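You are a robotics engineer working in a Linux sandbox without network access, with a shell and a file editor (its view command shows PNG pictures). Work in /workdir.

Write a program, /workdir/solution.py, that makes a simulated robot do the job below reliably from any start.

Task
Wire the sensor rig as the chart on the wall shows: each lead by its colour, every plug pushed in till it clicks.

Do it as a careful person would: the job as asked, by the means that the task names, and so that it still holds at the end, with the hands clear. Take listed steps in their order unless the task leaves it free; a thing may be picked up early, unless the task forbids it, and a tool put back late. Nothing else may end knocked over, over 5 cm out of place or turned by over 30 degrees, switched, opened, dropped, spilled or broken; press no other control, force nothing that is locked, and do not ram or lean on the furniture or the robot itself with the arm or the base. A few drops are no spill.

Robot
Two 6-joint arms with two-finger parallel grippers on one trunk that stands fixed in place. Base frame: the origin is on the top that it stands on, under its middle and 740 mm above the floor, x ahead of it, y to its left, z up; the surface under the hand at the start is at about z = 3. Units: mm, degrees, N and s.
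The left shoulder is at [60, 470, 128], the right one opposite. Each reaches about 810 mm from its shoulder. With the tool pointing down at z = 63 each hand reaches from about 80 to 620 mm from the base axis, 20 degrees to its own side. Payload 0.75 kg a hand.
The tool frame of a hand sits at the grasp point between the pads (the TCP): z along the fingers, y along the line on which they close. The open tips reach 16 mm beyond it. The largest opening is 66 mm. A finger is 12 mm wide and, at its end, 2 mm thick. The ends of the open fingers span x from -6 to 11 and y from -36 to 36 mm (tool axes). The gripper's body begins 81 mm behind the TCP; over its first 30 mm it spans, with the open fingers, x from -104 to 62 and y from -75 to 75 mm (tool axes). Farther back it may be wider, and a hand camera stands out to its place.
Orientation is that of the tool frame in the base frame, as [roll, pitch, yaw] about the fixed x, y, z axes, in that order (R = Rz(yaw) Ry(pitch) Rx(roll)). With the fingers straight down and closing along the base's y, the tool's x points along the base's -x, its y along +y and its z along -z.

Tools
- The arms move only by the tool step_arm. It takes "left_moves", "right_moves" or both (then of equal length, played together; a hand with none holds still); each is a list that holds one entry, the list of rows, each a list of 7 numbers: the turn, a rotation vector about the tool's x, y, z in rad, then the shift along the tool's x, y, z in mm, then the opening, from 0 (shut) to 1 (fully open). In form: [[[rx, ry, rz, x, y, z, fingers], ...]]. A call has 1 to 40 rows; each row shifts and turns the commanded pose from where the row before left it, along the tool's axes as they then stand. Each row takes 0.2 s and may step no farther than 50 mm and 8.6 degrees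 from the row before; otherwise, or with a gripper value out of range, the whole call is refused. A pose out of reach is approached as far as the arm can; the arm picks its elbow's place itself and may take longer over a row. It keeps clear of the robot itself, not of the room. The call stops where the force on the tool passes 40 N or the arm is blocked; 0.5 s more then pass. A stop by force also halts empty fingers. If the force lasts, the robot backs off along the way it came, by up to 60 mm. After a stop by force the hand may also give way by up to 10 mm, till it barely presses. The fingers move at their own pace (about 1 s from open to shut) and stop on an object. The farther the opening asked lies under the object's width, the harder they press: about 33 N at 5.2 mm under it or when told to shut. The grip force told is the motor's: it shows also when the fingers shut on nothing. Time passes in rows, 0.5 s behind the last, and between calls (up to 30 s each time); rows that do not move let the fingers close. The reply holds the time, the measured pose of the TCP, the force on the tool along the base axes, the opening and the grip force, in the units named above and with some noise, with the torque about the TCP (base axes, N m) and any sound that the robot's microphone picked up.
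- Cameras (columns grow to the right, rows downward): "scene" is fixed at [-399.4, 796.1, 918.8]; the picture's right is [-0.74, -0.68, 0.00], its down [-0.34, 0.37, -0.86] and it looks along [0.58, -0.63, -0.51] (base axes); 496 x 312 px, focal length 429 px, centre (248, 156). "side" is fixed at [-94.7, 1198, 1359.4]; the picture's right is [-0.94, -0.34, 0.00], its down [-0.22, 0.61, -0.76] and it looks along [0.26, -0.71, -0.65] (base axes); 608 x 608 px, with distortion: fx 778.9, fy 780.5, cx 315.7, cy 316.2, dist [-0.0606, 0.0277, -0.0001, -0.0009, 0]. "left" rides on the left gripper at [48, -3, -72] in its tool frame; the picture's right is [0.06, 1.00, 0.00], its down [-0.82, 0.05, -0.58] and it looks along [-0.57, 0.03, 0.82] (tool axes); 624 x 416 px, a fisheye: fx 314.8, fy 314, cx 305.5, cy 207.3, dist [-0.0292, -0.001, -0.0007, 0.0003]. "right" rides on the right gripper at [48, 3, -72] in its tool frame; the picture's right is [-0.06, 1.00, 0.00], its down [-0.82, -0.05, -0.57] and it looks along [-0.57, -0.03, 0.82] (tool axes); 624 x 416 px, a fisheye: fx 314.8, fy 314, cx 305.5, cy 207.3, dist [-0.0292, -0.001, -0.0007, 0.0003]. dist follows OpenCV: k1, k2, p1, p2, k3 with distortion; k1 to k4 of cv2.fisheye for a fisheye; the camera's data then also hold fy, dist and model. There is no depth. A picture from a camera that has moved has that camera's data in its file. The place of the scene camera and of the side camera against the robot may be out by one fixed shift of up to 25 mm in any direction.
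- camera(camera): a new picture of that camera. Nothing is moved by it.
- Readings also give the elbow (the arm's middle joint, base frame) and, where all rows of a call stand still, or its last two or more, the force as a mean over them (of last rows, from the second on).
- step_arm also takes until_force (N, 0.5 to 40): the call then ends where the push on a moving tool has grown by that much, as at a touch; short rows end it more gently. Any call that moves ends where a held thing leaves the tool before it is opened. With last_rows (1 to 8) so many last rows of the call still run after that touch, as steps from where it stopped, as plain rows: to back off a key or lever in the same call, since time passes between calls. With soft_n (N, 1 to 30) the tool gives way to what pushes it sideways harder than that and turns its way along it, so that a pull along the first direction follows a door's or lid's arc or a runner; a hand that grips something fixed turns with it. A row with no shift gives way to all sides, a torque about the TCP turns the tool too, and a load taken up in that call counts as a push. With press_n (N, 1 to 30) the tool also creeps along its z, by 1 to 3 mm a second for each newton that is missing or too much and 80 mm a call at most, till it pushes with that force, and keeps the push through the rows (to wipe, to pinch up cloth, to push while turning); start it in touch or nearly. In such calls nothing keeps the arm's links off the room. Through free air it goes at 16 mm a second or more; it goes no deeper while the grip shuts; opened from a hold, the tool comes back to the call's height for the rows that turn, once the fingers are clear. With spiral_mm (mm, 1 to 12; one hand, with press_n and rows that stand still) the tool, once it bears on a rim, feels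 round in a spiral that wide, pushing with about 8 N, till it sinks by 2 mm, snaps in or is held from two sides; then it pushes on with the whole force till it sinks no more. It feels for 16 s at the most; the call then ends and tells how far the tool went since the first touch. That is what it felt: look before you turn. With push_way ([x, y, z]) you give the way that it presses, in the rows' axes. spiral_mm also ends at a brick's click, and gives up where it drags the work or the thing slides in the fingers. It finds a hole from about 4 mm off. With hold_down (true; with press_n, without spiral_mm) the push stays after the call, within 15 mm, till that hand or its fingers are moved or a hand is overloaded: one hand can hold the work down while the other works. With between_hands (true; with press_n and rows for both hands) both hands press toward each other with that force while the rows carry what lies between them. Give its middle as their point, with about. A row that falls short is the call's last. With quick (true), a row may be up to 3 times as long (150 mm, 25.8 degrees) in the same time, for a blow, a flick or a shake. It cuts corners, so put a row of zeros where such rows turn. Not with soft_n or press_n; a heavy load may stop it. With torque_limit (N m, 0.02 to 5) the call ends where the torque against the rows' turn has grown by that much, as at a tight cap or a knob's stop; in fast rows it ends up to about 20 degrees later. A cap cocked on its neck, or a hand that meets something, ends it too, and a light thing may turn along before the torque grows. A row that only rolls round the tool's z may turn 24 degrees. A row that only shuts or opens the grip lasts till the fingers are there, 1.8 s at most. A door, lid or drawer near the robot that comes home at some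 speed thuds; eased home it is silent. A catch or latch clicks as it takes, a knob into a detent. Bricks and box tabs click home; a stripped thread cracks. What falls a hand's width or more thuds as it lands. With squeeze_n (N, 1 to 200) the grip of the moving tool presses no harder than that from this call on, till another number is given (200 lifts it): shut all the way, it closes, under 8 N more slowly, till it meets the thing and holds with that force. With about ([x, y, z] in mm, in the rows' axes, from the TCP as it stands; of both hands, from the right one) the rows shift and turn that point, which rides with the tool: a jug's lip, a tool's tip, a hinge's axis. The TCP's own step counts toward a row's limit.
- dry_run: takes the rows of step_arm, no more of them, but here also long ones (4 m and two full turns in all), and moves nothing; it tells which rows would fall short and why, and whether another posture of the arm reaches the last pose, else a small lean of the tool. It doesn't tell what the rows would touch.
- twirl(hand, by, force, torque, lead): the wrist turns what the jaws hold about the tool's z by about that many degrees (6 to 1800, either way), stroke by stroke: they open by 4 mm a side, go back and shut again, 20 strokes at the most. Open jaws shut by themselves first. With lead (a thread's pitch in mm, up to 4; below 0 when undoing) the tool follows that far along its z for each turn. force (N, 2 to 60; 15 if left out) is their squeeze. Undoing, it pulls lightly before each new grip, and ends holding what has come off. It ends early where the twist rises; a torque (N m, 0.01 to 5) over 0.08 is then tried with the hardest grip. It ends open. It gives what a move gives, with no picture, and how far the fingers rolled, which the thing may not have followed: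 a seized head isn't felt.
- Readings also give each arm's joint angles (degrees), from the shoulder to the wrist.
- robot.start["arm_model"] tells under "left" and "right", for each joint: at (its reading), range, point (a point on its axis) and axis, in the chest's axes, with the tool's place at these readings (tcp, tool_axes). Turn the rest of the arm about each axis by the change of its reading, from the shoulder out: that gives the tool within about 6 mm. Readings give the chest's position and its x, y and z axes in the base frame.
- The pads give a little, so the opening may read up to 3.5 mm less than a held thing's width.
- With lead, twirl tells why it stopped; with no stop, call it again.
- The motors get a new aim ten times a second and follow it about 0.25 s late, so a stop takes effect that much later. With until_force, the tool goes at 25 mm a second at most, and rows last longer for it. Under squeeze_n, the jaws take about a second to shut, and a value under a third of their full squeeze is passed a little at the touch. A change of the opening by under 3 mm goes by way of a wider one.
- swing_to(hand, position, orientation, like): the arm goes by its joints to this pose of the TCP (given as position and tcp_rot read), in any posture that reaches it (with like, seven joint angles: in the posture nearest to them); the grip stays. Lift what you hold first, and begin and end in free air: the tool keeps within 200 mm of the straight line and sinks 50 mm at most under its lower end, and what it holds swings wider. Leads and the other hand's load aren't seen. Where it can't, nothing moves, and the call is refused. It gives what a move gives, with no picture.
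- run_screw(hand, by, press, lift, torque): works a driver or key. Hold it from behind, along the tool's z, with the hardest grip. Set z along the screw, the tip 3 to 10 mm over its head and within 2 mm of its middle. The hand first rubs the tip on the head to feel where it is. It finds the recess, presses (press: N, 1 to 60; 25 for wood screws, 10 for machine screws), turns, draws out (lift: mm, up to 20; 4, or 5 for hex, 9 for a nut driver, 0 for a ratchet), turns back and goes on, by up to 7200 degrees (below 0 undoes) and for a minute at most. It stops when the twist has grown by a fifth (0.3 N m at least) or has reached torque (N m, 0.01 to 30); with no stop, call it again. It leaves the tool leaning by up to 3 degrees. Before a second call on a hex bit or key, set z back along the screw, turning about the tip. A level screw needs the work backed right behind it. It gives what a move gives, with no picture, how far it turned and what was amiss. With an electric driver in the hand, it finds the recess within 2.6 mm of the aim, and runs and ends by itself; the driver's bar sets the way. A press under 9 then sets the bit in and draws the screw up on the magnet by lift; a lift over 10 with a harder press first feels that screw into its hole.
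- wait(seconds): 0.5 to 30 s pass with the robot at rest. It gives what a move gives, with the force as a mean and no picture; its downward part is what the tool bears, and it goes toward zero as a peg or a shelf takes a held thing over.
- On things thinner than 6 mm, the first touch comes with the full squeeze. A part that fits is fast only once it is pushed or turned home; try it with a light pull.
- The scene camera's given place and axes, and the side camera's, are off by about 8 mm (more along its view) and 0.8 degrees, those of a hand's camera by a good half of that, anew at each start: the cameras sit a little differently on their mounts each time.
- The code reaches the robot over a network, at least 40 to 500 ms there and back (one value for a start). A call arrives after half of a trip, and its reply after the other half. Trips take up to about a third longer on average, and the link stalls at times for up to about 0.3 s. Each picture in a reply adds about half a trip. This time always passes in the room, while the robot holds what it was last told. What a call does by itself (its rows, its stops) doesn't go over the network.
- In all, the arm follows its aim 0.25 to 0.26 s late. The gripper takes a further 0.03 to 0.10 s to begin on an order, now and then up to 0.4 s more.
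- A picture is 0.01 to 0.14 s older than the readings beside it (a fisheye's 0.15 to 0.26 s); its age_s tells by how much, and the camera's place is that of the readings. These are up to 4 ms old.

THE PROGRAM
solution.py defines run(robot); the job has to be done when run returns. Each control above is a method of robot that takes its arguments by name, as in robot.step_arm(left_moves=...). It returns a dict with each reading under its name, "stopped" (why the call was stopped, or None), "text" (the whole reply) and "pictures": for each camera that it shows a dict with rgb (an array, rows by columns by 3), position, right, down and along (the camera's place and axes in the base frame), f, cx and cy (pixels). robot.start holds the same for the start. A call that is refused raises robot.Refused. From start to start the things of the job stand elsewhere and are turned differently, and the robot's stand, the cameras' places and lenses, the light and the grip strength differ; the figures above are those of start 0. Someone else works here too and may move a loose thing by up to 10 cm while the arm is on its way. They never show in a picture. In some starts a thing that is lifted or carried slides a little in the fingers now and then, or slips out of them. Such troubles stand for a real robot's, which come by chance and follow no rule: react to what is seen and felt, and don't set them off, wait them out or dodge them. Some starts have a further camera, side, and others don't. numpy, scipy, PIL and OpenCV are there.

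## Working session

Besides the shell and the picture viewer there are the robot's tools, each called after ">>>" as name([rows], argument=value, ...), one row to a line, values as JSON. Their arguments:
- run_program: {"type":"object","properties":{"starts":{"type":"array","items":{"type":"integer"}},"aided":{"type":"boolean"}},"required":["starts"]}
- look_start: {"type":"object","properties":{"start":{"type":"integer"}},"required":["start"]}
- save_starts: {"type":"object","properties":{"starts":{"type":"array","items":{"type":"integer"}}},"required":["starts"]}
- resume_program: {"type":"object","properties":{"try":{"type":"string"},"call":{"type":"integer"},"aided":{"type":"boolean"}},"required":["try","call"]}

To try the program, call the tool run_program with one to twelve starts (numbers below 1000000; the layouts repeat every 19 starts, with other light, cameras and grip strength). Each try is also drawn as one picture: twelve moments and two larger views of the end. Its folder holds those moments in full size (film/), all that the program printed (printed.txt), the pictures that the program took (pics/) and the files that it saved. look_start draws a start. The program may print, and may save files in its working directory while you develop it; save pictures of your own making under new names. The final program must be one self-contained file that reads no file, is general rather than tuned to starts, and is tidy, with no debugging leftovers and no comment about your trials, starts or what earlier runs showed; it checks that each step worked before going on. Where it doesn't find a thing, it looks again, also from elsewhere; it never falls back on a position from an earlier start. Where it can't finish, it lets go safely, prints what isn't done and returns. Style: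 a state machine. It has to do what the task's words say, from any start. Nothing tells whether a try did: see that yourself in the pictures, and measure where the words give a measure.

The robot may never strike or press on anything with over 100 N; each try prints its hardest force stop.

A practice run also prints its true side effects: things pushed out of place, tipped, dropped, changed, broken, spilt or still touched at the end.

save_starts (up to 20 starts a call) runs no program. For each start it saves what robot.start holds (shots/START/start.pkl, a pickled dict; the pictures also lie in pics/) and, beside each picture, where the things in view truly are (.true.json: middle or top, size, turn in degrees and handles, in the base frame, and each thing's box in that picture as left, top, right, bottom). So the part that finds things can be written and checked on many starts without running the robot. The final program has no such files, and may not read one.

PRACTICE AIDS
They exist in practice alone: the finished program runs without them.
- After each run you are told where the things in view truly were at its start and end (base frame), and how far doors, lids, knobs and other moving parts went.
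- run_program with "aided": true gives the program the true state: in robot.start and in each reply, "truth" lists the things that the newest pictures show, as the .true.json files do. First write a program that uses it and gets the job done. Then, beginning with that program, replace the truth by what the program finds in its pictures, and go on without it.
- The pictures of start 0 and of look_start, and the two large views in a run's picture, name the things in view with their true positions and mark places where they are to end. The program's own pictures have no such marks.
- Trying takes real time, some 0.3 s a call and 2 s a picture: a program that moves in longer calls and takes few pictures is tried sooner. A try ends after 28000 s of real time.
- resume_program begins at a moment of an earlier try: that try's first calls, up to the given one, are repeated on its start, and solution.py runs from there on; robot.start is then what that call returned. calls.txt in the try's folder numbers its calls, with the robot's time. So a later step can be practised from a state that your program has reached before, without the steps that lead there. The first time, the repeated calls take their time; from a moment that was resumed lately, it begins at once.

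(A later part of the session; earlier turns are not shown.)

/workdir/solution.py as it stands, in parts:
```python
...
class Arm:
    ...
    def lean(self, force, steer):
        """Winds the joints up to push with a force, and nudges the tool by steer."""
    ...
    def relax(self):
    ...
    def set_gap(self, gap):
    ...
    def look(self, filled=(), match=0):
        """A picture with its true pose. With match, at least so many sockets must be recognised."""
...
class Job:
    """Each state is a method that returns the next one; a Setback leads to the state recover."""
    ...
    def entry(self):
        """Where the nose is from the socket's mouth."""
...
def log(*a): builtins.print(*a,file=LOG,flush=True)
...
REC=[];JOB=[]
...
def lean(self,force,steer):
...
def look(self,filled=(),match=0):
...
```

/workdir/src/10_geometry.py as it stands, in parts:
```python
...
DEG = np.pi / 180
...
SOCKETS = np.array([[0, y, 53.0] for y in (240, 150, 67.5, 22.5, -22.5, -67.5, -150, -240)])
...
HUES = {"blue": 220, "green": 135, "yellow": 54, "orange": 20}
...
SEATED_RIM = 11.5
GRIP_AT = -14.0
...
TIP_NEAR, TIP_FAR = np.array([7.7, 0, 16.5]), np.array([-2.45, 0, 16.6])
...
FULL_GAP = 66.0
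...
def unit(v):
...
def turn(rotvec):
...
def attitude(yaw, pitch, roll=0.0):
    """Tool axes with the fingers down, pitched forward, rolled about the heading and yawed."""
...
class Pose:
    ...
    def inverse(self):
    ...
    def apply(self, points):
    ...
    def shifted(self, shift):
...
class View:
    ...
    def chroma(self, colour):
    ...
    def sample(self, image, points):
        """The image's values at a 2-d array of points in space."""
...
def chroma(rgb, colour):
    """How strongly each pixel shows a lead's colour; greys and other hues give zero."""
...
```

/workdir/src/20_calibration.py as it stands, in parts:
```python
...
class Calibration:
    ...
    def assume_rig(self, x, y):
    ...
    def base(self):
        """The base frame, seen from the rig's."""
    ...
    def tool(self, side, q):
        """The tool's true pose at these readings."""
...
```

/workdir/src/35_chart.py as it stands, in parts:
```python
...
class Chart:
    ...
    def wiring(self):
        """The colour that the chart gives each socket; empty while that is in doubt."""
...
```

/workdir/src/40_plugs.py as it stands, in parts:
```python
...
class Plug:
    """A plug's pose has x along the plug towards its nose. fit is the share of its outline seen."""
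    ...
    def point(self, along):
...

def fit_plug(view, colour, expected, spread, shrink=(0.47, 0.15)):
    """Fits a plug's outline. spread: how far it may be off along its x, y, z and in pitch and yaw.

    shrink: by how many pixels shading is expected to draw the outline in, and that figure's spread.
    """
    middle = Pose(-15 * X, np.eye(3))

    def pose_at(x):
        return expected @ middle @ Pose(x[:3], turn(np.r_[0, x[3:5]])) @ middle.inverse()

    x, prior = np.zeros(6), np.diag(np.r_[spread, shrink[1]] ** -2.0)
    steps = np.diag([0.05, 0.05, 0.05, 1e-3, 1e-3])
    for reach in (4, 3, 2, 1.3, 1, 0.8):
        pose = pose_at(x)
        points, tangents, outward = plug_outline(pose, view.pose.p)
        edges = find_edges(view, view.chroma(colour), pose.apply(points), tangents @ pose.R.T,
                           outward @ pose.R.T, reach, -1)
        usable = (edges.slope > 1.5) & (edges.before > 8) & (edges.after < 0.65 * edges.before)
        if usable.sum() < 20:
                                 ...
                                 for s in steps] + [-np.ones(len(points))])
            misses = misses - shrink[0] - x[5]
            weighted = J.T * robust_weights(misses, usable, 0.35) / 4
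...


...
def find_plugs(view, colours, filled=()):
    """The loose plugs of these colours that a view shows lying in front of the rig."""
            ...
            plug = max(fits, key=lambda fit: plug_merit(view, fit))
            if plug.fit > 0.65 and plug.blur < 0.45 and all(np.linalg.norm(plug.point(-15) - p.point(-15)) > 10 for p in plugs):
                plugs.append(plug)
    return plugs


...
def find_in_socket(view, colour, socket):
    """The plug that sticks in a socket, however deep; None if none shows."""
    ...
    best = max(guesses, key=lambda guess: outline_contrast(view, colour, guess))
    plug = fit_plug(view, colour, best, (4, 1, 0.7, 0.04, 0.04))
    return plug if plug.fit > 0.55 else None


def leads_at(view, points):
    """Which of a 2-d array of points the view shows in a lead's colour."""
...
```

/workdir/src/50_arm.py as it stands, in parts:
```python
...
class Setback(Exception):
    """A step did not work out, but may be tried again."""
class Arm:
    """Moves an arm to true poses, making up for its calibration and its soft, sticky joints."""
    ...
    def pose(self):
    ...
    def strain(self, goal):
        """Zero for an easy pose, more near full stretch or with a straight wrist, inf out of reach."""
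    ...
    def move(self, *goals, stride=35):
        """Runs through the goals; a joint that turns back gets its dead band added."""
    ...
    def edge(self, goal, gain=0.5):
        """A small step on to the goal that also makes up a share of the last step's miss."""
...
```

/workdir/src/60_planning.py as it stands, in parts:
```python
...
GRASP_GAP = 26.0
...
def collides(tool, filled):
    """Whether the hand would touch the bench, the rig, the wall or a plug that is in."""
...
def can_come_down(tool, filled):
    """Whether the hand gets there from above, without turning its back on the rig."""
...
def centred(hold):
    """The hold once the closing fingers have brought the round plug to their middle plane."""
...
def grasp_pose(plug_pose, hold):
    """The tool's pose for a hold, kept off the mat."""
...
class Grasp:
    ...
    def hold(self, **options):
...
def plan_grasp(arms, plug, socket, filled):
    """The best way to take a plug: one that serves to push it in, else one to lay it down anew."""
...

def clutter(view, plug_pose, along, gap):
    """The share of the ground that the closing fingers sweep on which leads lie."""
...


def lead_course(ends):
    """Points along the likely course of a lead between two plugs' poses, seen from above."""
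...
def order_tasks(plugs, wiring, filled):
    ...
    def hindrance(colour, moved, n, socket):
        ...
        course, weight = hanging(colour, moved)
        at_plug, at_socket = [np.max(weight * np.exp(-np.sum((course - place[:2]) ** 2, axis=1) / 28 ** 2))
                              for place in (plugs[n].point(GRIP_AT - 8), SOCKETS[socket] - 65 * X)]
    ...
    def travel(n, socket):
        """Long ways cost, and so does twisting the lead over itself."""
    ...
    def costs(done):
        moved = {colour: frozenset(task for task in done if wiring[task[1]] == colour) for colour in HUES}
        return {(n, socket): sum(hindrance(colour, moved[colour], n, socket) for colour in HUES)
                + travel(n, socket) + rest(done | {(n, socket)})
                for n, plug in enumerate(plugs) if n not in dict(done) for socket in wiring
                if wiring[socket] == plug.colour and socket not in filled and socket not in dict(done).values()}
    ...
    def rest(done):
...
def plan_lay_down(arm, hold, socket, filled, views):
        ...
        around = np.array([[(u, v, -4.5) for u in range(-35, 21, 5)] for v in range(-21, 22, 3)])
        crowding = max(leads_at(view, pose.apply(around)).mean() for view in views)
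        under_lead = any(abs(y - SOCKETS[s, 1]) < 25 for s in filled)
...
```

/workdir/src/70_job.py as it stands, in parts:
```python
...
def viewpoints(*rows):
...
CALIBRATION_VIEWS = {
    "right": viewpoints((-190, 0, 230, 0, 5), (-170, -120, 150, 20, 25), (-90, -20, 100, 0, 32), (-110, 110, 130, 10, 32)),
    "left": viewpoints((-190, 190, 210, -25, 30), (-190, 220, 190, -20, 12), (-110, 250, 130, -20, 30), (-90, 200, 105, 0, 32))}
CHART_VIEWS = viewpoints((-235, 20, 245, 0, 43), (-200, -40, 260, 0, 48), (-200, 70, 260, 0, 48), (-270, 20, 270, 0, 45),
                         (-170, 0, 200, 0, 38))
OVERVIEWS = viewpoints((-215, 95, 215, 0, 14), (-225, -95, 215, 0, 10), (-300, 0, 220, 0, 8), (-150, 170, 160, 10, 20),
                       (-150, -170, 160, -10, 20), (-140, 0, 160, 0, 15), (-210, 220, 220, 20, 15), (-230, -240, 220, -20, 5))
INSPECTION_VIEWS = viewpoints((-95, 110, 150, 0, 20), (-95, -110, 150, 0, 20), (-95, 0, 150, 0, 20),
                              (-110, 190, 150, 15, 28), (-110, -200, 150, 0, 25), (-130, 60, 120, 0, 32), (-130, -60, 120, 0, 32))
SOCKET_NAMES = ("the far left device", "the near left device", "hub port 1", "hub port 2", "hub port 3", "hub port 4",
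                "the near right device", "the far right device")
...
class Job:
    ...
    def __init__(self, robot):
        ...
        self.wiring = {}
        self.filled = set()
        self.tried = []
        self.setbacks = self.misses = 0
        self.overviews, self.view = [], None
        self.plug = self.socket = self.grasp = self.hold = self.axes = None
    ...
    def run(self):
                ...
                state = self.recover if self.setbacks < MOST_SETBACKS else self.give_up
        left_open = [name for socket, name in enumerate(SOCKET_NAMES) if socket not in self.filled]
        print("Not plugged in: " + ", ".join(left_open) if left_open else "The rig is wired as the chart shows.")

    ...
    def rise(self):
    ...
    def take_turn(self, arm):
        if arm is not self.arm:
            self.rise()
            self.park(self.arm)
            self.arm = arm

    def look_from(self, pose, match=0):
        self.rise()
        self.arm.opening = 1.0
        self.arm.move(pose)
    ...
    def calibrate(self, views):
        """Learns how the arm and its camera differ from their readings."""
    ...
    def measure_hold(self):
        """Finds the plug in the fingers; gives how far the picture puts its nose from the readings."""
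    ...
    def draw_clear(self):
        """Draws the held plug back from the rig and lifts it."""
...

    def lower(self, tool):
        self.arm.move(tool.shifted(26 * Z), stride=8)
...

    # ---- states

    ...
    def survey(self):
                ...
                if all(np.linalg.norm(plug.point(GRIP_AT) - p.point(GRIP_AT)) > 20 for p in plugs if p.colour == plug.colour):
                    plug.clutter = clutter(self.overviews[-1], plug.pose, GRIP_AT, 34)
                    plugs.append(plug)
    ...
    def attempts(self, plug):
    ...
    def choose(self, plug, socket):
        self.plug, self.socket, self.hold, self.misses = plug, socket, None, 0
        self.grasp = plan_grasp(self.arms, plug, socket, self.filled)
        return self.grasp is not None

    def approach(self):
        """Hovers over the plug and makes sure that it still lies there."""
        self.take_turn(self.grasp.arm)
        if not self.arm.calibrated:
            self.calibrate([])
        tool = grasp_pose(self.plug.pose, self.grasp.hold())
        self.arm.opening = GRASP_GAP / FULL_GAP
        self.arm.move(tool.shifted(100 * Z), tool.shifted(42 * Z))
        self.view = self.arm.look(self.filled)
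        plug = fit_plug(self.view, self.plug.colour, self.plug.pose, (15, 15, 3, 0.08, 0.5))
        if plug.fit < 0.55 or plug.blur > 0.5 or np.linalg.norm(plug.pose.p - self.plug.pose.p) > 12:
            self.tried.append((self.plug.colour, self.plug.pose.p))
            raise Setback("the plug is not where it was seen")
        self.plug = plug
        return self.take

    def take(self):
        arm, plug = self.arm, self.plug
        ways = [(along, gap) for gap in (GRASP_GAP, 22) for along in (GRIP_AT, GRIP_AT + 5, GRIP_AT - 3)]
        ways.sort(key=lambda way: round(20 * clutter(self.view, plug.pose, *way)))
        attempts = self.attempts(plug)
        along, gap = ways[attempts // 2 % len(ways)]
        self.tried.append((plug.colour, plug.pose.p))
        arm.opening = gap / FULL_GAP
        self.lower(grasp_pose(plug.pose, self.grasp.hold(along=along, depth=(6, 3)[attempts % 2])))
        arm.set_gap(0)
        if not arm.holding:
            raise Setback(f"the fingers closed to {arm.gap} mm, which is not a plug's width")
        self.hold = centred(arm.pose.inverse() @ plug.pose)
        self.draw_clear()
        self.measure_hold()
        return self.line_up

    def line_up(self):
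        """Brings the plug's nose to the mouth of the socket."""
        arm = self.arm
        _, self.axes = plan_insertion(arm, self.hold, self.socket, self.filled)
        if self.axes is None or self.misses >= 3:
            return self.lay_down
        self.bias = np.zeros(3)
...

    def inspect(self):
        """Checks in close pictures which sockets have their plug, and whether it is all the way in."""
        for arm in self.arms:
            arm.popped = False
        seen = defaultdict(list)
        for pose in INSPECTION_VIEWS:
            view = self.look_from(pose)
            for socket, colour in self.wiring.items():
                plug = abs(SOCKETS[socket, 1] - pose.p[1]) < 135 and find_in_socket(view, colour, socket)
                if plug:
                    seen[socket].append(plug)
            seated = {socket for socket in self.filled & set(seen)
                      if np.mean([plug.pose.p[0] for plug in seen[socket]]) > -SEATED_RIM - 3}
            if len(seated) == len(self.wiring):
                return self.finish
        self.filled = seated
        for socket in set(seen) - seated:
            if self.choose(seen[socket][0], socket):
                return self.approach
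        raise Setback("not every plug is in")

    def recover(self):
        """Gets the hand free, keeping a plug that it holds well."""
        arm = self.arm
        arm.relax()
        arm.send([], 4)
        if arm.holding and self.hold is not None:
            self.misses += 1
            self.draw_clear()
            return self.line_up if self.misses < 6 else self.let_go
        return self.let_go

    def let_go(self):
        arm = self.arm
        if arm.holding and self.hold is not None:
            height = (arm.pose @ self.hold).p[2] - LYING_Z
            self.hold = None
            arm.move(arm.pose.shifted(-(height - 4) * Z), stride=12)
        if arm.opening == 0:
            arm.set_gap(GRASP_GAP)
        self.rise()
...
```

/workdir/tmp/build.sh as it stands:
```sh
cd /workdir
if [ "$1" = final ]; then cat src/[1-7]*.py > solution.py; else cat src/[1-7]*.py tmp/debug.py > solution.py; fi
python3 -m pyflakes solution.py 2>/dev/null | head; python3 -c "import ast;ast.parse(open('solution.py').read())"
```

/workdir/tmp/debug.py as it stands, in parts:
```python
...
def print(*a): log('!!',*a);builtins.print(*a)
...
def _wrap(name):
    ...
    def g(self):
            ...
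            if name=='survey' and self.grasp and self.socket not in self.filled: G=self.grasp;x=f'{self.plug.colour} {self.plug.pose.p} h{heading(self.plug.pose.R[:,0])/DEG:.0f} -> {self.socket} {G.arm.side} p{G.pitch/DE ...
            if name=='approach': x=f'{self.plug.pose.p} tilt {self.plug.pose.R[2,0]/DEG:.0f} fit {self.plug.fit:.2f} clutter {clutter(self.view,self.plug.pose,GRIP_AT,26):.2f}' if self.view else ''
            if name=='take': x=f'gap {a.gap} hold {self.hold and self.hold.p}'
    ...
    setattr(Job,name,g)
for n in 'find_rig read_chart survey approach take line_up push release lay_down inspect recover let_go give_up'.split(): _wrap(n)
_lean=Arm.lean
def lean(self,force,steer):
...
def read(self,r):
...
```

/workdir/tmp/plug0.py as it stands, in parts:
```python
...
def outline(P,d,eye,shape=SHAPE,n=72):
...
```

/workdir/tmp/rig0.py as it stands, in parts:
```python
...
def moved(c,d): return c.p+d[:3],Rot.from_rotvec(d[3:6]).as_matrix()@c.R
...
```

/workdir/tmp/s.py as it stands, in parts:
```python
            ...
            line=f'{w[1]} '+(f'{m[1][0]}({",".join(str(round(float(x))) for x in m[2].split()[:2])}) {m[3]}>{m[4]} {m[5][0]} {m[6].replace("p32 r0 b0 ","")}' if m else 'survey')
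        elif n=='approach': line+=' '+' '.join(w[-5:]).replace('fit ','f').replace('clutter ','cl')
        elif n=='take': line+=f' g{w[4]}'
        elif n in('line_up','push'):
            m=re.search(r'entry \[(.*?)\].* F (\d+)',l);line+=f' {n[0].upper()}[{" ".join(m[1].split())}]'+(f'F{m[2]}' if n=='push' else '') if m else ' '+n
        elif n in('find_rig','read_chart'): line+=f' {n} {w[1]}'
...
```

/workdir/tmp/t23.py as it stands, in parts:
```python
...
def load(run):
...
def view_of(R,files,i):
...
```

View /workdir/tmp/a.png

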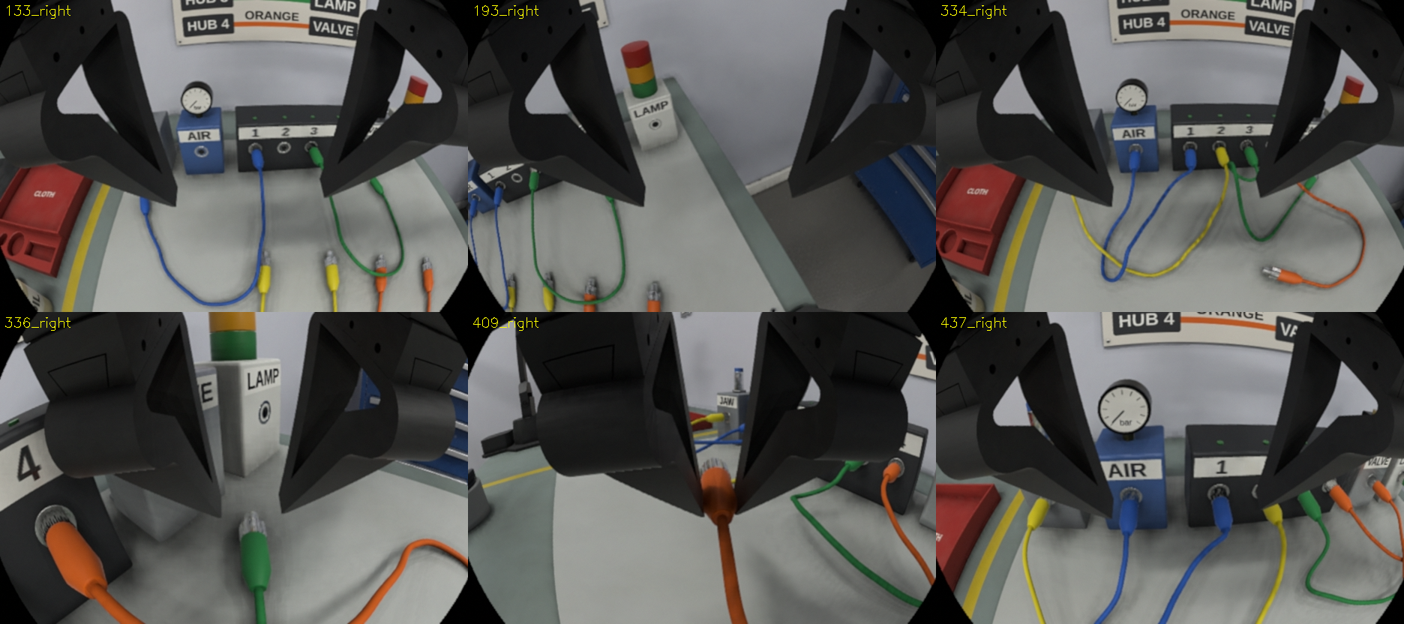

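```bash
cd /workdir && bash tmp/build.sh && cat >> solution.py <<'E'

def release(self):
    arm=self.arm
    def rep(tag):
        arm.look(self.filled);T=REC[-1]['truth'];T=T if isinstance(T,list) else T['things']
        c=min((t for t in T if t['name'].endswith('plug')),key=lambda t:abs(t['centre'][2]-53))
        log('#',tag,c['centre'],c.get('yaw'),self.entry(),arm.force,arm.reply.get('heard'))
    rep('seated')
    for f in (-4,-7,-10,0,-12,-14,0,-16,-18,0,-20,-23,-26,0):
        arm.lean(f*X,np.zeros(6));rep(f)
        if arm.popped: break
    arm.relax();rep('end');arm.set_gap(26);rep('open')
    return self.finish
Job.release=release
E
```

```text
(no output)
```

>>> run_program(starts=[0], aided=true)

```text
start 0: the program ran to its end; ended at 91 s after 64 calls; force stops 0; side effects: none; picture: runs/015_start0/film.png
truly, at the start (base frame, mm): yellow lead middle [345.0, -97.0, 6.0]; yellow plug middle [469.0, -75.0, 11.0], turned -100.0 degrees; yellow plug middle [456.0, -158.0, 11.0], turned -100.0 degrees; blue lead middle [354.0, 9.0, 6.0]; blue plug middle [474.0, 51.0, 11.0], turned -90.0 degrees; blue plug middle [474.0, -33.0, 11.0], turned -90.0 degrees; orange lead middle [226.0, -284.0, 6.0]; orange plug middle [353.0, -292.0, 11.0], turned -113.0 degrees; orange plug middle [320.0, -369.0, 11.0], turned -113.0 degrees; green lead middle [349.0, -261.0, 7.0]; green plug middle [473.0, -221.0, 11.0], turned -98.0 degrees; green plug middle [461.0, -305.0, 11.0], turned -98.0 degrees; black loupe middle [260.0, 410.0, 20.0], turned -90.0 degrees; red caddy middle [450.0, 290.0, 15.0], turned -90.0 degrees; orange oilstone middle [250.0, 338.0, 13.0], turned 0.0 degrees; marking blue tin middle [260.0, 255.0, 16.0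], turned -90.0 degrees
truly, at the end (base frame, mm): yellow lead middle [345.0, -97.0, 6.0]; yellow plug middle [469.0, -75.0, 11.0], turned -100.0 degrees; yellow plug middle [456.0, -158.0, 11.0], turned -100.0 degrees; blue lead middle [354.0, 9.0, 6.0]; blue plug middle [474.0, 51.0, 11.0], turned -90.0 degrees; blue plug middle [474.0, -33.0, 11.0], turned -90.0 degrees; orange lead middle [226.0, -284.0, 6.0]; orange plug middle [353.0, -292.0, 11.0], turned -113.0 degrees; orange plug middle [320.0, -369.0, 11.0], turned -113.0 degrees; green lead middle [361.0, -254.0, 8.0]; green plug middle [496.0, -219.0, 11.0], turned -97.0 degrees; green plug middle [461.0, -305.0, 11.0], turned -96.0 degrees; black loupe middle [260.0, 410.0, 20.0], turned -90.0 degrees; red caddy middle [450.0, 290.0, 15.0], turned -90.0 degrees; orange oilstone middle [250.0, 338.0, 13.0], turned 0.0 degrees; marking blue tin middle [260.0, 255.0, 16.0], turned -90.0 degrees
Not plugged in: the far left device, the near left device, hub port 1, hub port 2, hub port 3, hub port 4, the near right device, the far right device
```

```bash
cd /workdir && grep '#\|heard' runs/015_start0/log.txt; bash tmp/build.sh
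```

```text
# seated [510.0, -223.0, 54.0] -89.0 [ 9.5 -0.5  3.2] [ 3.6  0.1 -3. ] None
# -4 [510.0, -223.0, 55.0] -89.0 [ 9.4 -0.4  3.2] [ 9.1  0.9 -1.5] None
# -7 [509.0, -223.0, 54.0] -88.0 [ 8.4 -0.4  2.3] [10.6  1.5 -1. ] None
# -10 [505.0, -222.0, 53.0] -90.0 [4.5 0.3 0.7] [ 7.1 -0.7  0.8] None
# 0 [505.0, -222.0, 53.0] -90.0 [ 4.4 -0.   0.2] [-2.5  0.   1.5] None
heard pop 80.2
# -12 [502.0, -222.0, 52.0] -92.0 [ 1.1  0.6 -2.3] [ 2.9 -3.3  2.6] pop
# end [503.0, -222.0, 52.0] -92.0 [ 2.   0.3 -2.2] [-5.2 -2.5 -0.5] None
# open [469.0, -75.0, 11.0] -100.0 [ 3.4  1.4 -1.2] [-3.6 -3.4  0.2] None
```

```bash
cd /workdir && python3 - <<'E'
p='src/40_plugs.py';s=open(p).read()
a=s.index('def fit_plug(');b=s.index('    def pose_at(x):')
s=s[:a]+'''def fit_plug(view, colour, expected, spread, pivot=-15.0):
    """Fits a plug's outline. spread: how far it may be off along its x, y, z and in pitch and yaw
    about a pivot on its axis. Shading draws the outline in, so that amount is fitted as well.
    """
    middle = Pose(pivot * X, np.eye(3))

'''+s[b:]
s=s.replace("np.r_[spread, shrink[1]]","np.r_[spread, 0.15]").replace("misses - shrink[0] - x[5]","misses - 0.47 - x[5]")
s=s.replace("fit_plug(view, colour, best, (4, 1, 0.7, 0.04, 0.04))","fit_plug(view, colour, best, (4, 0.5, 0.3, 0.05, 0.05), pivot=SEATED_RIM + 3)")
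a=s.index('def leads_at(')
s=s[:a]+'''def leads_at(views, points):
    """Which of a 2-d array of points all the views show in the same lead's colour."""
    shown = [[view.sample(view.chroma(colour), points) > np.maximum(12, 0.3 * view.sample(view.grey, points))
              for view in views] for colour in HUES]
    return np.all(shown, axis=1).any(0)


'''
open(p,'w').write(s)
E
cat > tmp/t28.py <<'E'
exec(open('tmp/t23.py').read().split("if __name__")[0])
W={2:'blue',1:'blue',3:'yellow',0:'yellow',4:'green',7:'green',5:'orange',6:'orange'}
for run,first,T in (('014_start0',39,{7:-1}),('014_start9',46,{}),('014_start12',68,{0:-1}),('014_start14',67,{2:-2,4:-1,6:-1})):
    R,files=load('runs/'+run);out=defaultdict(list)
    for i in range(first,len(R)):
        v=view_of(R,files,i)
        for s,c in W.items():
            if abs(SOCKETS[s,1]-v.tool.p[1])<135:
                p=find_in_socket(v,c,s)
                if p: out[s].append(f'{p.pose.p[0]+SEATED_RIM:.1f}/{p.fit:.2f}')
    print(run,' | '.join(f'{s}({T.get(s,0)}) '+' '.join(out[s]) for s in range(8)))
E
python3 tmp/t28.py
```

```text
014_start0 0(0) 0.5/0.96 | 1(0) 0.4/0.96 | 2(0) 0.3/0.96 | 3(0) -0.5/0.82 0.1/0.96 | 4(0) 0.1/0.96 -0.9/0.97 | 5(0) 0.5/0.96 | 6(0) 0.3/0.96 | 7(-1) -0.1/0.96
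014_start9 0(0) 0.1/0.94 | 1(0) 0.6/0.96 | 2(0) -0.6/0.96 | 3(0) -1.8/0.67 -0.8/0.96 | 4(0) -0.1/0.94 -0.6/0.82 | 5(0) -0.7/0.97 | 6(0) 0.5/0.97 | 7(0) -0.0/0.96
014_start12 0(-1) -0.3/0.96 | 1(0) -0.4/0.94 1.2/0.96 | 2(0) -0.0/0.94 -0.1/0.96 | 3(0) -1.0/0.94 -0.8/0.94 | 4(0) -0.7/0.94 | 5(0) -0.2/0.96 -0.3/0.96 -1.1/0.88 | 6(0) 0.2/0.96 1.0/0.96 | 7(0) 0.9/0.94
014_start14 0(0) 0.2/0.97 | 1(0) 0.1/0.94 | 2(-2) -1.9/0.94 | 3(0) -0.8/0.96 | 4(-1) -2.3/0.88 -2.0/0.76 | 5(0) 0.3/0.96 | 6(-1) -0.1/0.96 | 7(0) -0.0/0.94
```

```bash
cd /workdir && python3 - <<'E'
p='src/60_planning.py';s=open(p).read()
a=s.index('def clutter(');b=s.index('def lead_course(')
s=s[:a]+'''def clutter(view, plug_pose):
    """The share of the ground right beside a plug on which leads show."""
    points = np.array([[(GRIP_AT + x, y, -4.5) for x in range(-8, 9, 2)] for y in (-19, -16, -13, -10, 10, 13, 16, 19)])
    return float(leads_at([view], plug_pose.apply(points)).mean())


def backward_of(tool):
    """The level direction in which the hand backs away from its fingertips."""
    return np.cross(Z, unit(tool.R[:, 1] * (X + Y)))


def ways_in(grasp, plug, views, filled):
    """Ways to get the fingers round a plug, those on which no lead lies under the fingertips first.

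    A way is the tool's pose at the plug, the fingers' gap, and how far behind that pose they come down.
    """
    ways = []
    for along, gap, back in itertools.product((0, 5, -3), (GRASP_GAP, 22), (0, 12, 24, 36, 48)):
        tool = grasp_pose(plug.pose, grasp.hold(along=GRIP_AT + along))
        landing = tool.shifted(back * backward_of(tool))
        if not can_come_down(landing, filled):
            continue
        tips = landing.apply(np.array([(x, sign * y, TIP_NEAR[2]) for x in (-5, -1, 3, 7, 11) for sign in (-1, 1)
                                       for y in np.linspace(10.5, 0.5 * gap + 3, 3)]))
        heights = np.arange(0, 51, 5.0)
        blocked = leads_at(views, tips + heights[:, None, None] * Z).mean(1) @ np.where(heights > 5, 1, 0.3)
        ways.append((blocked + back / 300 + 0.1 * (back > 0) + abs(along) / 60 + 0.05 * (gap < GRASP_GAP), (tool, gap, back)))
    return [way for _, way in sorted(ways, key=lambda option: option[0])]


'''+s[b:]
s=s.replace("leads_at(view, pose.apply(around))","leads_at([view], pose.apply(around))")
s=s.replace('''        return {(n, socket): sum(hindrance(colour, moved[colour], n, socket) for colour in HUES)
                + travel(n, socket) + rest(done | {(n, socket)})
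''','''        ends_in = Counter(wiring[s] for s in (*filled, *dict(done).values()))
        half_done = {colour for colour in HUES if ends_in[colour] == 1}
        return {(n, socket): sum(hindrance(colour, moved[colour], n, socket) for colour in HUES)
                + travel(n, socket) + 0.7 * len(half_done - {plug.colour}) + rest(done | {(n, socket)})
''')
s=s.replace("/ 28 ** 2))","/ 32 ** 2))")
open(p,'w').write(s)

p='src/40_plugs.py';s=open(p).read()
s=s.replace("plug.fit > 0.65 and plug.blur < 0.45","plug.fit > 0.6 and plug.blur < 0.52")
open(p,'w').write(s)

p='src/70_job.py';s=open(p).read()
a=s.index('INSPECTION_VIEWS =');b=s.index('SOCKET_NAMES')
s=s[:a]+'''INSPECTION_VIEWS = viewpoints((-85, 190, 130, 0, 16), (-80, 45, 130, 0, 12), (-80, -45, 130, 0, 12), (-85, -195, 130, 0, 16),
                              (-110, -150, 150, 0, 25), (-110, 0, 150, 0, 25), (-110, 160, 150, 10, 25))
'''+s[b:]
s=s.replace("self.overviews, self.view = [], None","self.overviews, self.close_views = [], []\n        self.pressed = Counter()")
s=s.replace("clutter(self.overviews[-1], plug.pose, GRIP_AT, 34)","clutter(self.overviews[-1], plug.pose)")
a=s.index('    def approach(self):');b=s.index('    def line_up(self):')
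s=s[:a]+'''    def approach(self):
        """Hovers over the plug, makes sure that it still lies there and measures it closely."""
        arm, expected = self.grasp.arm, self.plug
        self.take_turn(arm)
        self.tried.append((expected.colour, expected.pose.p))
        arm.opening = GRASP_GAP / FULL_GAP
        arm.move(grasp_pose(expected.pose, self.grasp.hold()).shifted(95 * Z))
        self.close_views = [arm.look(self.filled)]
        for plug in find_plugs(self.close_views[0], [expected.colour], self.filled):
            if np.linalg.norm(plug.point(GRIP_AT) - expected.point(GRIP_AT)) < 20:
                self.plug = plug
        if not self.choose(self.plug, self.socket) or self.grasp.arm is not arm:
            raise Setback("the plug cannot be taken as it lies")
        tool = grasp_pose(self.plug.pose, self.grasp.hold())
        arm.move(tool.shifted(70 * Z), tool.shifted(46 * Z))
        self.close_views.append(arm.look(self.filled))
        plug = fit_plug(self.close_views[1], expected.colour, self.plug.pose, (10, 10, 3, 0.08, 0.4))
        if plug.fit < 0.5 or plug.blur > 0.6 or np.linalg.norm(plug.pose.p - self.plug.pose.p) > 12:
            raise Setback("the plug is not where it was seen")
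        self.plug = plug
        return self.take

    def take(self):
        """Closes the fingers on the plug and lifts it, going in and out under any lead that crosses it."""
        arm, plug = self.arm, self.plug
        ways = ways_in(self.grasp, plug, self.close_views, self.filled)
        if not ways:
            raise Setback("there is no room for the fingers")
        tool, gap, back = ways[3 * max(self.attempts(plug) - 1, 0) % len(ways)]
        arm.opening = gap / FULL_GAP
        self.lower(tool, back)
        self.grip()
        if back:
            arm.move(arm.pose.shifted((back + 20) * backward_of(tool) + 8 * Z), stride=10)
        self.draw_clear()
        self.measure_hold()
        return self.line_up

'''+s[b:]
a=s.index('    def lower(self, tool):');b=s.index('    # ---- states')
s=s[:a]+'''    def lower(self, tool, back=0):
        """Comes down to a pose, or so far behind it and then slides up to it."""
        arm, backward = self.arm, backward_of(tool)
        landing = tool.shifted(back * backward)
        arm.move(landing.shifted(45 * Z), landing.shifted(26 * Z), stride=8)
        for height, gain in ((20, 1), (14, 0.6), (8, 0.5), (3.5, 0.5)):
            arm.edge(landing.shifted(height * Z), gain)
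        for distance in range(back - 6, -1, -6):
            arm.edge(tool.shifted(distance * backward + 3 * Z))
        arm.edge(tool)

    def grip(self):
        self.arm.set_gap(0)
        if not self.arm.holding:
            raise Setback(f"the fingers closed to {self.arm.gap} mm, which is not a plug's width")
        self.hold = centred(self.arm.pose.inverse() @ self.plug.pose)

'''+s[b:]
s=s.replace('''            self.arm = arm

''','''            self.arm = arm
        if not arm.calibrated:
            self.calibrate([])

''')
a=s.index('    def inspect(self):');b=s.index('    def recover(self):')
s=s[:a]+'''    def inspect(self):
        """Checks in close pictures which sockets have their plug, and whether it is all the way in."""
        for arm in self.arms:
            arm.popped = False
        seen = defaultdict(list)
        for pose in INSPECTION_VIEWS:
            near = [socket for socket in self.wiring if abs(SOCKETS[socket, 1] - pose.p[1]) < 100]
            if all(any(plug.fit > 0.85 for plug in seen[socket]) for socket in near):
                continue
            view = self.look_from(pose)
            for socket in near:
                plug = find_in_socket(view, self.wiring[socket], socket)
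                seen[socket] += [plug] if plug and plug.fit > 0.55 else []
        before, self.filled = self.filled, {socket for socket in seen if seen[socket]}
        proud = {socket: np.average([-SEATED_RIM - plug.pose.p[0] for plug in seen[socket]],
                                    weights=[(plug.fit - 0.5) ** 2 for plug in seen[socket]]) for socket in self.filled}
        self.loose = {socket for socket in proud if proud[socket] > (1.2 if self.pressed[socket] < 2 else 2.5)}
        for socket in sorted(self.loose, key=lambda socket: self.pressed[socket]):
            plug = Plug(self.wiring[socket], Pose(SOCKETS[socket] - (SEATED_RIM + proud[socket]) * X, np.eye(3)))
            if self.pressed[socket] < 4 and self.choose(plug, socket):
                return self.press_home
        if len(self.filled) == len(self.wiring):
            return self.finish
        if self.filled == before:
            raise Setback("a plug was not found")
        return self.survey

    def press_home(self):
        """Takes hold of a plug that stands proud of its socket and pushes it all the way in."""
        arm = self.grasp.arm
        self.take_turn(arm)
        self.pressed[self.socket] += 1
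        tool = grasp_pose(self.plug.pose, self.grasp.hold())
        arm.opening = GRASP_GAP / FULL_GAP
        arm.move(tool.shifted(70 * Z), tool.shifted(46 * Z))
        arm.look(self.filled)
        self.lower(tool)
        self.grip()
        self.hold = None
        for force in np.arange(5, 21, 3.0):
            arm.lean(force * X, np.zeros(6))
        arm.relax()
        self.axes = turn(self.grasp.roll * X)
        return self.release

'''+s[b:]
s=s.replace("        self.filled = set()\n","        self.filled, self.loose = set(), set()\n")
s=s.replace("if socket not in self.filled]\n        print(","if socket not in self.filled - self.loose]\n        print(")
s=s.replace("plan_grasp(self.arms, plug, socket, self.filled)","plan_grasp(self.arms, plug, socket, self.filled - {socket})")
s=s.replace(" if plug and plug.fit > 0.55 else []"," if plug else []")
open(p,'w').write(s)

p='tmp/debug.py';s=open(p).read()
s=s.replace(""" clutter {clutter(self.view,self.plug.pose,GRIP_AT,26):.2f}' if self.view else ''""",""" clutter {self.plug.clutter:.2f}'""")
s=s.replace("lay_down inspect","lay_down press_home inspect")
s=s.replace("_lean=Arm.lean","""_lower=Job.lower
def lower(self,tool,back=0):
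    _lower(self,tool,back);e=tool.R.T@(self.arm.pose.p-tool.p)
    if back or np.abs(e).max()>2.5: log('# back',back,'gap',round(self.arm.opening*66),'err',e)
Job.lower=lower
_lean=Arm.lean""")
open(p,'w').write(s)
p='tmp/s.py';s=open(p).read()
s=s.replace("""line+=' '+' '.join(w[-5:]).replace('fit ','f').replace('clutter ','cl')""","""line+=' f'+w[-3]""")
s=s.replace("""line+=f' {n[0].upper()}[{" ".join(m[1].split())}]'+(f'F{m[2]}' if n=='push' else '') if m else ' '+n""","""line+=(f' P[{" ".join(m[1].split())}]F{m[2]}' if n=='push' else (lambda e:f' L{e}' if max(abs(e[1]),abs(e[2]))>1.2 else '')([float(x) for x in m[1].split()])) if m else ' '+n""")
open(p,'w').write(s)
E
cat > tmp/t29.py <<'E'
exec(open('tmp/t23.py').read().split("if __name__")[0])
S=pickle.load(open(f'shots/0/start.pkl','rb'))
class Rb: start=S
J=Job(Rb);cal=J.calibration
for x in (478,528):
    cal.assume_rig(x,-200);r,l=J.arms;r.calibrated=True
    print([[round(float(r.strain(p)),1) for p in L] for L in (CHART_VIEWS,OVERVIEWS,INSPECTION_VIEWS)],[round(float(l.strain(p)),1) for p in CALIBRATION_VIEWS['left']],[collides(p,range(8)) for p in INSPECTION_VIEWS])
    print([(lambda g:g and (g.arm.side,round(g.pitch/DEG),round(g.roll/DEG),g.backward,round(float(g.cost),1)))(plan_grasp(J.arms,Plug('blue',Pose(SOCKETS[s]-13*X,np.eye(3))),s,set(range(8))-{s})) for s in range(8)])
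print(backward_of(Pose(0*X,attitude(0,0.5))))
E
python3 tmp/t29.py; bash tmp/build.sh
```

```text
[[0.0, 0.0, 0.0, 0.0, 0.0], [0.0, 0.0, 0.0, 0.0, 0.0, 0.0, 0.6, 0.0], [0.5, 0.0, 0.0, 0.0, 0.0, 0.0, 0.0]] [0.0, 0.0, 0.0, 0.0] [False, False, False, False, False, False, False]
[('right', 37, 0, False, 2.3), ('right', 32, 0, False, 0.0), ('right', 32, 0, False, 0.0), ('right', 32, 0, False, 0.0), ('right', 32, 0, False, 0.0), ('right', 32, 0, False, 0.0), ('right', 32, 0, False, 0.0), ('right', 32, 0, False, 0.0)]
[[0.0, 0.0, 0.0, 0.0, 0.0], [0.0, 0.0, 0.0, 0.0, 0.0, 0.0, inf, 0.0], [inf, 0.0, 0.0, 0.0, 0.0, 0.0, 0.0]] [0.0, 0.0, 0.0, 0.1] [False, False, False, False, False, False, False]
[('right', 42, 7, False, 5.4), ('right', 32, 0, False, 0.0), ('right', 32, 0, False, 0.0), ('right', 32, 0, False, 0.0), ('right', 32, 0, False, 0.0), ('right', 32, 0, False, 0.0), ('right', 32, 0, False, 0.0), ('right', 32, 0, False, 0.0)]
[-1.  0.  0.]
```

```bash
cd /workdir && python3 - <<'E'
p='src/70_job.py';s=open(p).read()
s=s.replace('''        self.rise()
        self.arm.opening = 1.0
        self.arm.move(pose)
        return self.arm.look(self.filled, match)
''','''        """A picture from a pose, or from as near it as the arm reaches with ease."""
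        arm = self.arm
        inward = unit((self.calibration.base.apply(arm.chain.points[0]) - pose.p) * (X + Y))
        nearer = (pose.shifted(distance * inward) for distance in range(0, 100, 8))
        self.rise()
        arm.opening = 1.0
        arm.move(next((option for option in nearer if arm.strain(option) < 0.7), pose))
        return arm.look(self.filled, match)
''')
s=s.replace("(-85, 190, 130, 0, 16)","(-90, 190, 130, 0, 22)")
open(p,'w').write(s)
E
bash tmp/build.sh
```

```text
(no output)
```

>>> run_program(starts=[12,14,1,2,3,5])

```text
start 12: the program ran to its end; ended at 674 s after 410 calls; force stops 0; side effects: none; picture: runs/016_start12/film.png
truly, at the start (base frame, mm): yellow lead middle [152.0, -265.0, 6.0]; yellow plug middle [260.0, -188.0, 11.0], turned -74.0 degrees; yellow plug middle [275.0, -278.0, 11.0], turned -73.0 degrees; blue lead middle [235.0, 63.0, 6.0]; blue plug middle [358.0, 34.0, 11.0], turned -123.0 degrees; blue plug middle [313.0, -37.0, 11.0], turned -123.0 degrees; orange lead middle [283.0, -301.0, 6.0]; orange plug middle [407.0, -273.0, 11.0], turned -97.0 degrees; orange plug middle [397.0, -356.0, 11.0], turned -97.0 degrees; green lead middle [308.0, -161.0, 11.0]; green plug middle [431.0, -148.0, 11.0], turned -102.0 degrees; green plug middle [414.0, -231.0, 11.0], turned -102.0 degrees; black loupe middle [210.0, 410.0, 20.0], turned -90.0 degrees; red caddy middle [400.0, 290.0, 15.0], turned -90.0 degrees; orange oilstone middle [200.0, 338.0, 13.0], turned 0.0 degrees; marking blue tin middle [210.0, 255.0, 16.0], turned -90.0 degrees
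truly, at the end (base frame, mm): yellow lead middle [354.0, -68.0, 34.0]; yellow plug middle [461.0, 40.0, 54.0], turned -90.0 degrees; yellow plug middle [461.0, -177.0, 52.0], turned -90.0 degrees; blue lead middle [345.0, -94.0, 27.0]; blue plug middle [461.0, -50.0, 52.0], turned -91.0 degrees; blue plug middle [461.0, -133.0, 52.0], turned -90.0 degrees; orange lead middle [345.0, -306.0, 30.0]; orange plug middle [461.0, -268.0, 53.0], turned -89.0 degrees; orange plug middle [461.0, -350.0, 54.0], turned -90.0 degrees; green lead middle [354.0, -329.0, 38.0]; green plug middle [461.0, -223.0, 54.0], turned -90.0 degrees; green plug middle [461.0, -440.0, 54.0], turned -90.0 degrees; black loupe middle [210.0, 410.0, 20.0], turned -90.0 degrees; red caddy middle [400.0, 290.0, 15.0], turned -90.0 degrees; orange oilstone middle [200.0, 338.0, 13.0], turned 0.0 degrees; marking blue tin middle [210.0, 255.0, 16.0], turned -90.0 degrees
press_home: stopped in row 4 (right hand): the arm was blocked; the commanded pose is now the measured one
The rig is wired as the chart shows.

start 14: the program ran to its end; ended at 674 s after 431 calls; force stops 0; side effects: none; picture: runs/016_start14/film.png
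truly, at the start (base frame, mm): yellow lead middle [176.0, -152.0, 6.0]; yellow plug middle [300.0, -127.0, 11.0], turned -98.0 degrees; yellow plug middle [288.0, -210.0, 11.0], turned -98.0 degrees; blue lead middle [296.0, 9.0, 6.0]; blue plug middle [418.0, 42.0, 11.0], turned -94.0 degrees; blue plug middle [412.0, -41.0, 11.0], turned -94.0 degrees; orange lead middle [141.0, -276.0, 5.0]; orange plug middle [267.0, -277.0, 11.0], turned -110.0 degrees; orange plug middle [238.0, -356.0, 11.0], turned -110.0 degrees; green lead middle [303.0, -305.0, 11.0]; green plug middle [416.0, -250.0, 11.0], turned -83.0 degrees; green plug middle [426.0, -334.0, 11.0], turned -83.0 degrees; black loupe middle [210.0, 410.0, 20.0], turned -90.0 degrees; red caddy middle [400.0, 290.0, 15.0], turned -90.0 degrees; orange oilstone middle [200.0, 338.0, 13.0], turned 0.0 degrees; marking blue tin middle [210.0, 255.0, 16.0], turned -90.0 degrees
truly, at the end (base frame, mm): yellow lead middle [356.0, -67.0, 31.0]; yellow plug middle [461.0, 40.0, 54.0], turned -92.0 degrees; yellow plug middle [461.0, -178.0, 53.0], turned -90.0 degrees; blue lead middle [353.0, -63.0, 38.0]; blue plug middle [461.0, -50.0, 52.0], turned -90.0 degrees; blue plug middle [461.0, -133.0, 53.0], turned -88.0 degrees; orange lead middle [345.0, -308.0, 32.0]; orange plug middle [461.0, -268.0, 54.0], turned -89.0 degrees; orange plug middle [461.0, -350.0, 54.0], turned -91.0 degrees; green lead middle [356.0, -329.0, 30.0]; green plug middle [461.0, -223.0, 53.0], turned -89.0 degrees; green plug middle [461.0, -440.0, 54.0], turned -91.0 degrees; black loupe middle [210.0, 410.0, 20.0], turned -90.0 degrees; red caddy middle [400.0, 290.0, 15.0], turned -90.0 degrees; orange oilstone middle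 [200.0, 338.0, 13.0], turned 0.0 degrees; marking blue tin middle [210.0, 255.0, 16.0], turned -90.0 degrees
The rig is wired as the chart shows.

start 1: the program ran to its end; ended at 459 s after 337 calls; force stops 0; side effects: none; picture: runs/016_start1/film.png
truly, at the start (base frame, mm): yellow lead middle [213.0, -182.0, 6.0]; yellow plug middle [303.0, -99.0, 11.0], turned -62.0 degrees; yellow plug middle [343.0, -172.0, 11.0], turned -62.0 degrees; blue lead middle [221.0, -10.0, 6.0]; blue plug middle [340.0, 33.0, 11.0], turned -89.0 degrees; blue plug middle [341.0, -51.0, 11.0], turned -89.0 degrees; orange lead middle [291.0, -385.0, 6.0]; orange plug middle [414.0, -358.0, 11.0], turned -97.0 degrees; orange plug middle [404.0, -442.0, 11.0], turned -97.0 degrees; green lead middle [167.0, -285.0, 6.0]; green plug middle [272.0, -213.0, 11.0], turned -75.0 degrees; green plug middle [293.0, -294.0, 11.0], turned -75.0 degrees; black loupe middle [210.0, 410.0, 20.0], turned -90.0 degrees; red caddy middle [400.0, 290.0, 15.0], turned -90.0 degrees; orange oilstone middle [200.0, 338.0, 13.0], turned 0.0 degrees; marking blue tin middle [210.0, 255.0, 16.0], turned -90.0 degrees
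truly, at the end (base frame, mm): yellow lead middle [355.0, -64.0, 33.0]; yellow plug middle [461.0, 40.0, 53.0], turned -89.0 degrees; yellow plug middle [460.0, -178.0, 53.0], turned -89.0 degrees; blue lead middle [345.0, -86.0, 29.0]; blue plug middle [461.0, -50.0, 53.0], turned -90.0 degrees; blue plug middle [461.0, -132.0, 53.0], turned -90.0 degrees; orange lead middle [344.0, -313.0, 31.0]; orange plug middle [460.0, -268.0, 54.0], turned -89.0 degrees; orange plug middle [460.0, -350.0, 54.0], turned -90.0 degrees; green lead middle [354.0, -330.0, 35.0]; green plug middle [461.0, -223.0, 54.0], turned -89.0 degrees; green plug middle [460.0, -440.0, 54.0], turned -91.0 degrees; black loupe middle [210.0, 410.0, 20.0], turned -90.0 degrees; red caddy middle [400.0, 290.0, 15.0], turned -90.0 degrees; orange oilstone middle [200.0, 338.0, 13.0], turned 0.0 degrees; marking blue tin middle [210.0, 255.0, 16.0], turned -90.0 degrees
The rig is wired as the chart shows.

start 2: the program ran to its end; ended at 482 s after 361 calls; force stops 0; side effects: none; picture: runs/016_start2/film.png
truly, at the start (base frame, mm): yellow lead middle [215.0, -210.0, 7.0]; yellow plug middle [299.0, -112.0, 11.0], turned -54.0 degrees; yellow plug middle [334.0, -181.0, 11.0], turned -62.0 degrees; blue lead middle [283.0, -85.0, 6.0]; blue plug middle [390.0, -17.0, 11.0], turned -77.0 degrees; blue plug middle [409.0, -98.0, 11.0], turned -77.0 degrees; orange lead middle [308.0, -413.0, 6.0]; orange plug middle [426.0, -367.0, 11.0], turned -88.0 degrees; orange plug middle [429.0, -451.0, 11.0], turned -88.0 degrees; green lead middle [296.0, -270.0, 6.0]; green plug middle [421.0, -248.0, 11.0], turned -100.0 degrees; green plug middle [407.0, -331.0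, 11.0], turned -99.0 degrees; black loupe middle [210.0, 410.0, 20.0], turned -90.0 degrees; red caddy middle [400.0, 290.0, 15.0], turned -90.0 degrees; orange oilstone middle [200.0, 338.0, 13.0], turned 0.0 degrees; marking blue tin middle [210.0, 255.0, 16.0], turned -90.0 degrees
truly, at the end (base frame, mm): yellow lead middle [354.0, -69.0, 33.0]; yellow plug middle [460.0, 40.0, 52.0], turned -90.0 degrees; yellow plug middle [461.0, -178.0, 53.0], turned -90.0 degrees; blue lead middle [346.0, -97.0, 29.0]; blue plug middle [461.0, -50.0, 53.0], turned -90.0 degrees; blue plug middle [461.0, -132.0, 53.0], turned -90.0 degrees; orange lead middle [347.0, -309.0, 40.0]; orange plug middle [461.0, -350.0, 54.0], turned 87.0 degrees; orange plug middle [461.0, -268.0, 53.0], turned -89.0 degrees; green lead middle [355.0, -331.0, 31.0]; green plug middle [461.0, -223.0, 53.0], turned -89.0 degrees; green plug middle [461.0, -439.0, 54.0], turned -92.0 degrees; black loupe middle [210.0, 410.0, 20.0], turned -90.0 degrees; red caddy middle [400.0, 290.0, 15.0], turned -90.0 degrees; orange oilstone middle [200.0, 338.0, 13.0], turned 0.0 degrees; marking blue tin middle [210.0, 255.0, 16.0], turned -90.0 degrees
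The rig is wired as the chart shows.

start 3: the program ran to its end; ended at 594 s after 355 calls; force stops 0; side effects: none; picture: runs/016_start3/film.png
truly, at the start (base frame, mm): yellow lead middle [260.0, -75.0, 6.0]; yellow plug middle [385.0, -97.0, 11.0], turned -119.0 degrees; yellow plug middle [344.0, -170.0, 11.0], turned -119.0 degrees; blue lead middle [251.0, 29.0, 6.0]; blue plug middle [376.0, 46.0, 11.0], turned -101.0 degrees; blue plug middle [360.0, -36.0, 11.0], turned -101.0 degrees; orange lead middle [175.0, -320.0, 6.0]; orange plug middle [299.0, -299.0, 11.0], turned -99.0 degrees; orange plug middle [286.0, -381.0, 11.0], turned -99.0 degrees; green lead middle [298.0, -327.0, 8.0]; green plug middle [402.0, -269.0, 11.0], turned -71.0 degrees; green plug middle [428.0, -349.0, 11.0], turned -71.0 degrees; black loupe middle [210.0, 410.0, 20.0], turned -90.0 degrees; red caddy middle [400.0, 290.0, 15.0], turned -90.0 degrees; orange oilstone middle [200.0, 338.0, 13.0], turned 0.0 degrees; marking blue tin middle [210.0, 255.0, 16.0], turned -90.0 degrees
truly, at the end (base frame, mm): yellow lead middle [355.0, -71.0, 33.0]; yellow plug middle [461.0, 40.0, 53.0], turned -89.0 degrees; yellow plug middle [461.0, -178.0, 54.0], turned -89.0 degrees; blue lead middle [345.0, -89.0, 30.0]; blue plug middle [461.0, -50.0, 53.0], turned -89.0 degrees; blue plug middle [461.0, -133.0, 54.0], turned -89.0 degrees; orange lead middle [345.0, -313.0, 32.0]; orange plug middle [461.0, -268.0, 54.0], turned -88.0 degrees; orange plug middle [461.0, -350.0, 54.0], turned -89.0 degrees; green lead middle [380.0, -315.0, 60.0]; green plug middle [461.0, -222.0, 53.0], turned -90.0 degrees; green plug middle [461.0, -439.0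, 53.0], turned -92.0 degrees; black loupe middle [210.0, 410.0, 20.0], turned -90.0 degrees; red caddy middle [400.0, 290.0, 15.0], turned -90.0 degrees; orange oilstone middle [200.0, 338.0, 13.0], turned 0.0 degrees; marking blue tin middle [210.0, 255.0, 16.0], turned -90.0 degrees
The rig is wired as the chart shows.

start 5: the program ran to its end; ended at 463 s after 344 calls; force stops 0; side effects: none; picture: runs/016_start5/film.png
truly, at the start (base frame, mm): yellow lead middle [185.0, -82.0, 6.0]; yellow plug middle [311.0, -83.0, 11.0], turned -109.0 degrees; yellow plug middle [284.0, -161.0, 11.0], turned -109.0 degrees; blue lead middle [314.0, -58.0, 6.0]; blue plug middle [398.0, -29.0, 11.0], turned -60.0 degrees; blue plug middle [440.0, -101.0, 11.0], turned -60.0 degrees; orange lead middle [145.0, -293.0, 6.0]; orange plug middle [271.0, -277.0, 11.0], turned -105.0 degrees; orange plug middle [252.0, -362.0, 11.0], turned -99.0 degrees; green lead middle [233.0, -307.0, 6.0]; green plug middle [355.0, -272.0, 11.0], turned -93.0 degrees; green plug middle [350.0, -357.0, 11.0], turned -94.0 degrees; black loupe middle [210.0, 410.0, 20.0], turned -90.0 degrees; red caddy middle [400.0, 290.0, 15.0], turned -90.0 degrees; orange oilstone middle [200.0, 338.0, 13.0], turned 0.0 degrees; marking blue tin middle [210.0, 255.0, 16.0], turned -90.0 degrees
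truly, at the end (base frame, mm): yellow lead middle [356.0, -70.0, 30.0]; yellow plug middle [461.0, 40.0, 53.0], turned -89.0 degrees; yellow plug middle [461.0, -178.0, 54.0], turned -90.0 degrees; blue lead middle [376.0, -35.0, 33.0]; blue plug middle [461.0, -50.0, 53.0], turned -89.0 degrees; blue plug middle [461.0, -133.0, 54.0], turned -91.0 degrees; orange lead middle [345.0, -308.0, 32.0]; orange plug middle [461.0, -268.0, 54.0], turned -89.0 degrees; orange plug middle [461.0, -350.0, 54.0], turned -89.0 degrees; green lead middle [355.0, -330.0, 30.0]; green plug middle [461.0, -223.0, 53.0], turned -89.0 degrees; green plug middle [461.0, -440.0, 54.0], turned -91.0 degrees; black loupe middle [210.0, 410.0, 20.0], turned -90.0 degrees; red caddy middle [400.0, 290.0, 15.0], turned -90.0 degrees; orange oilstone middle [200.0, 338.0, 13.0], turned 0.0 degrees; marking blue tin middle [210.0, 255.0, 16.0], turned -90.0 degrees
The rig is wired as the chart shows.
```

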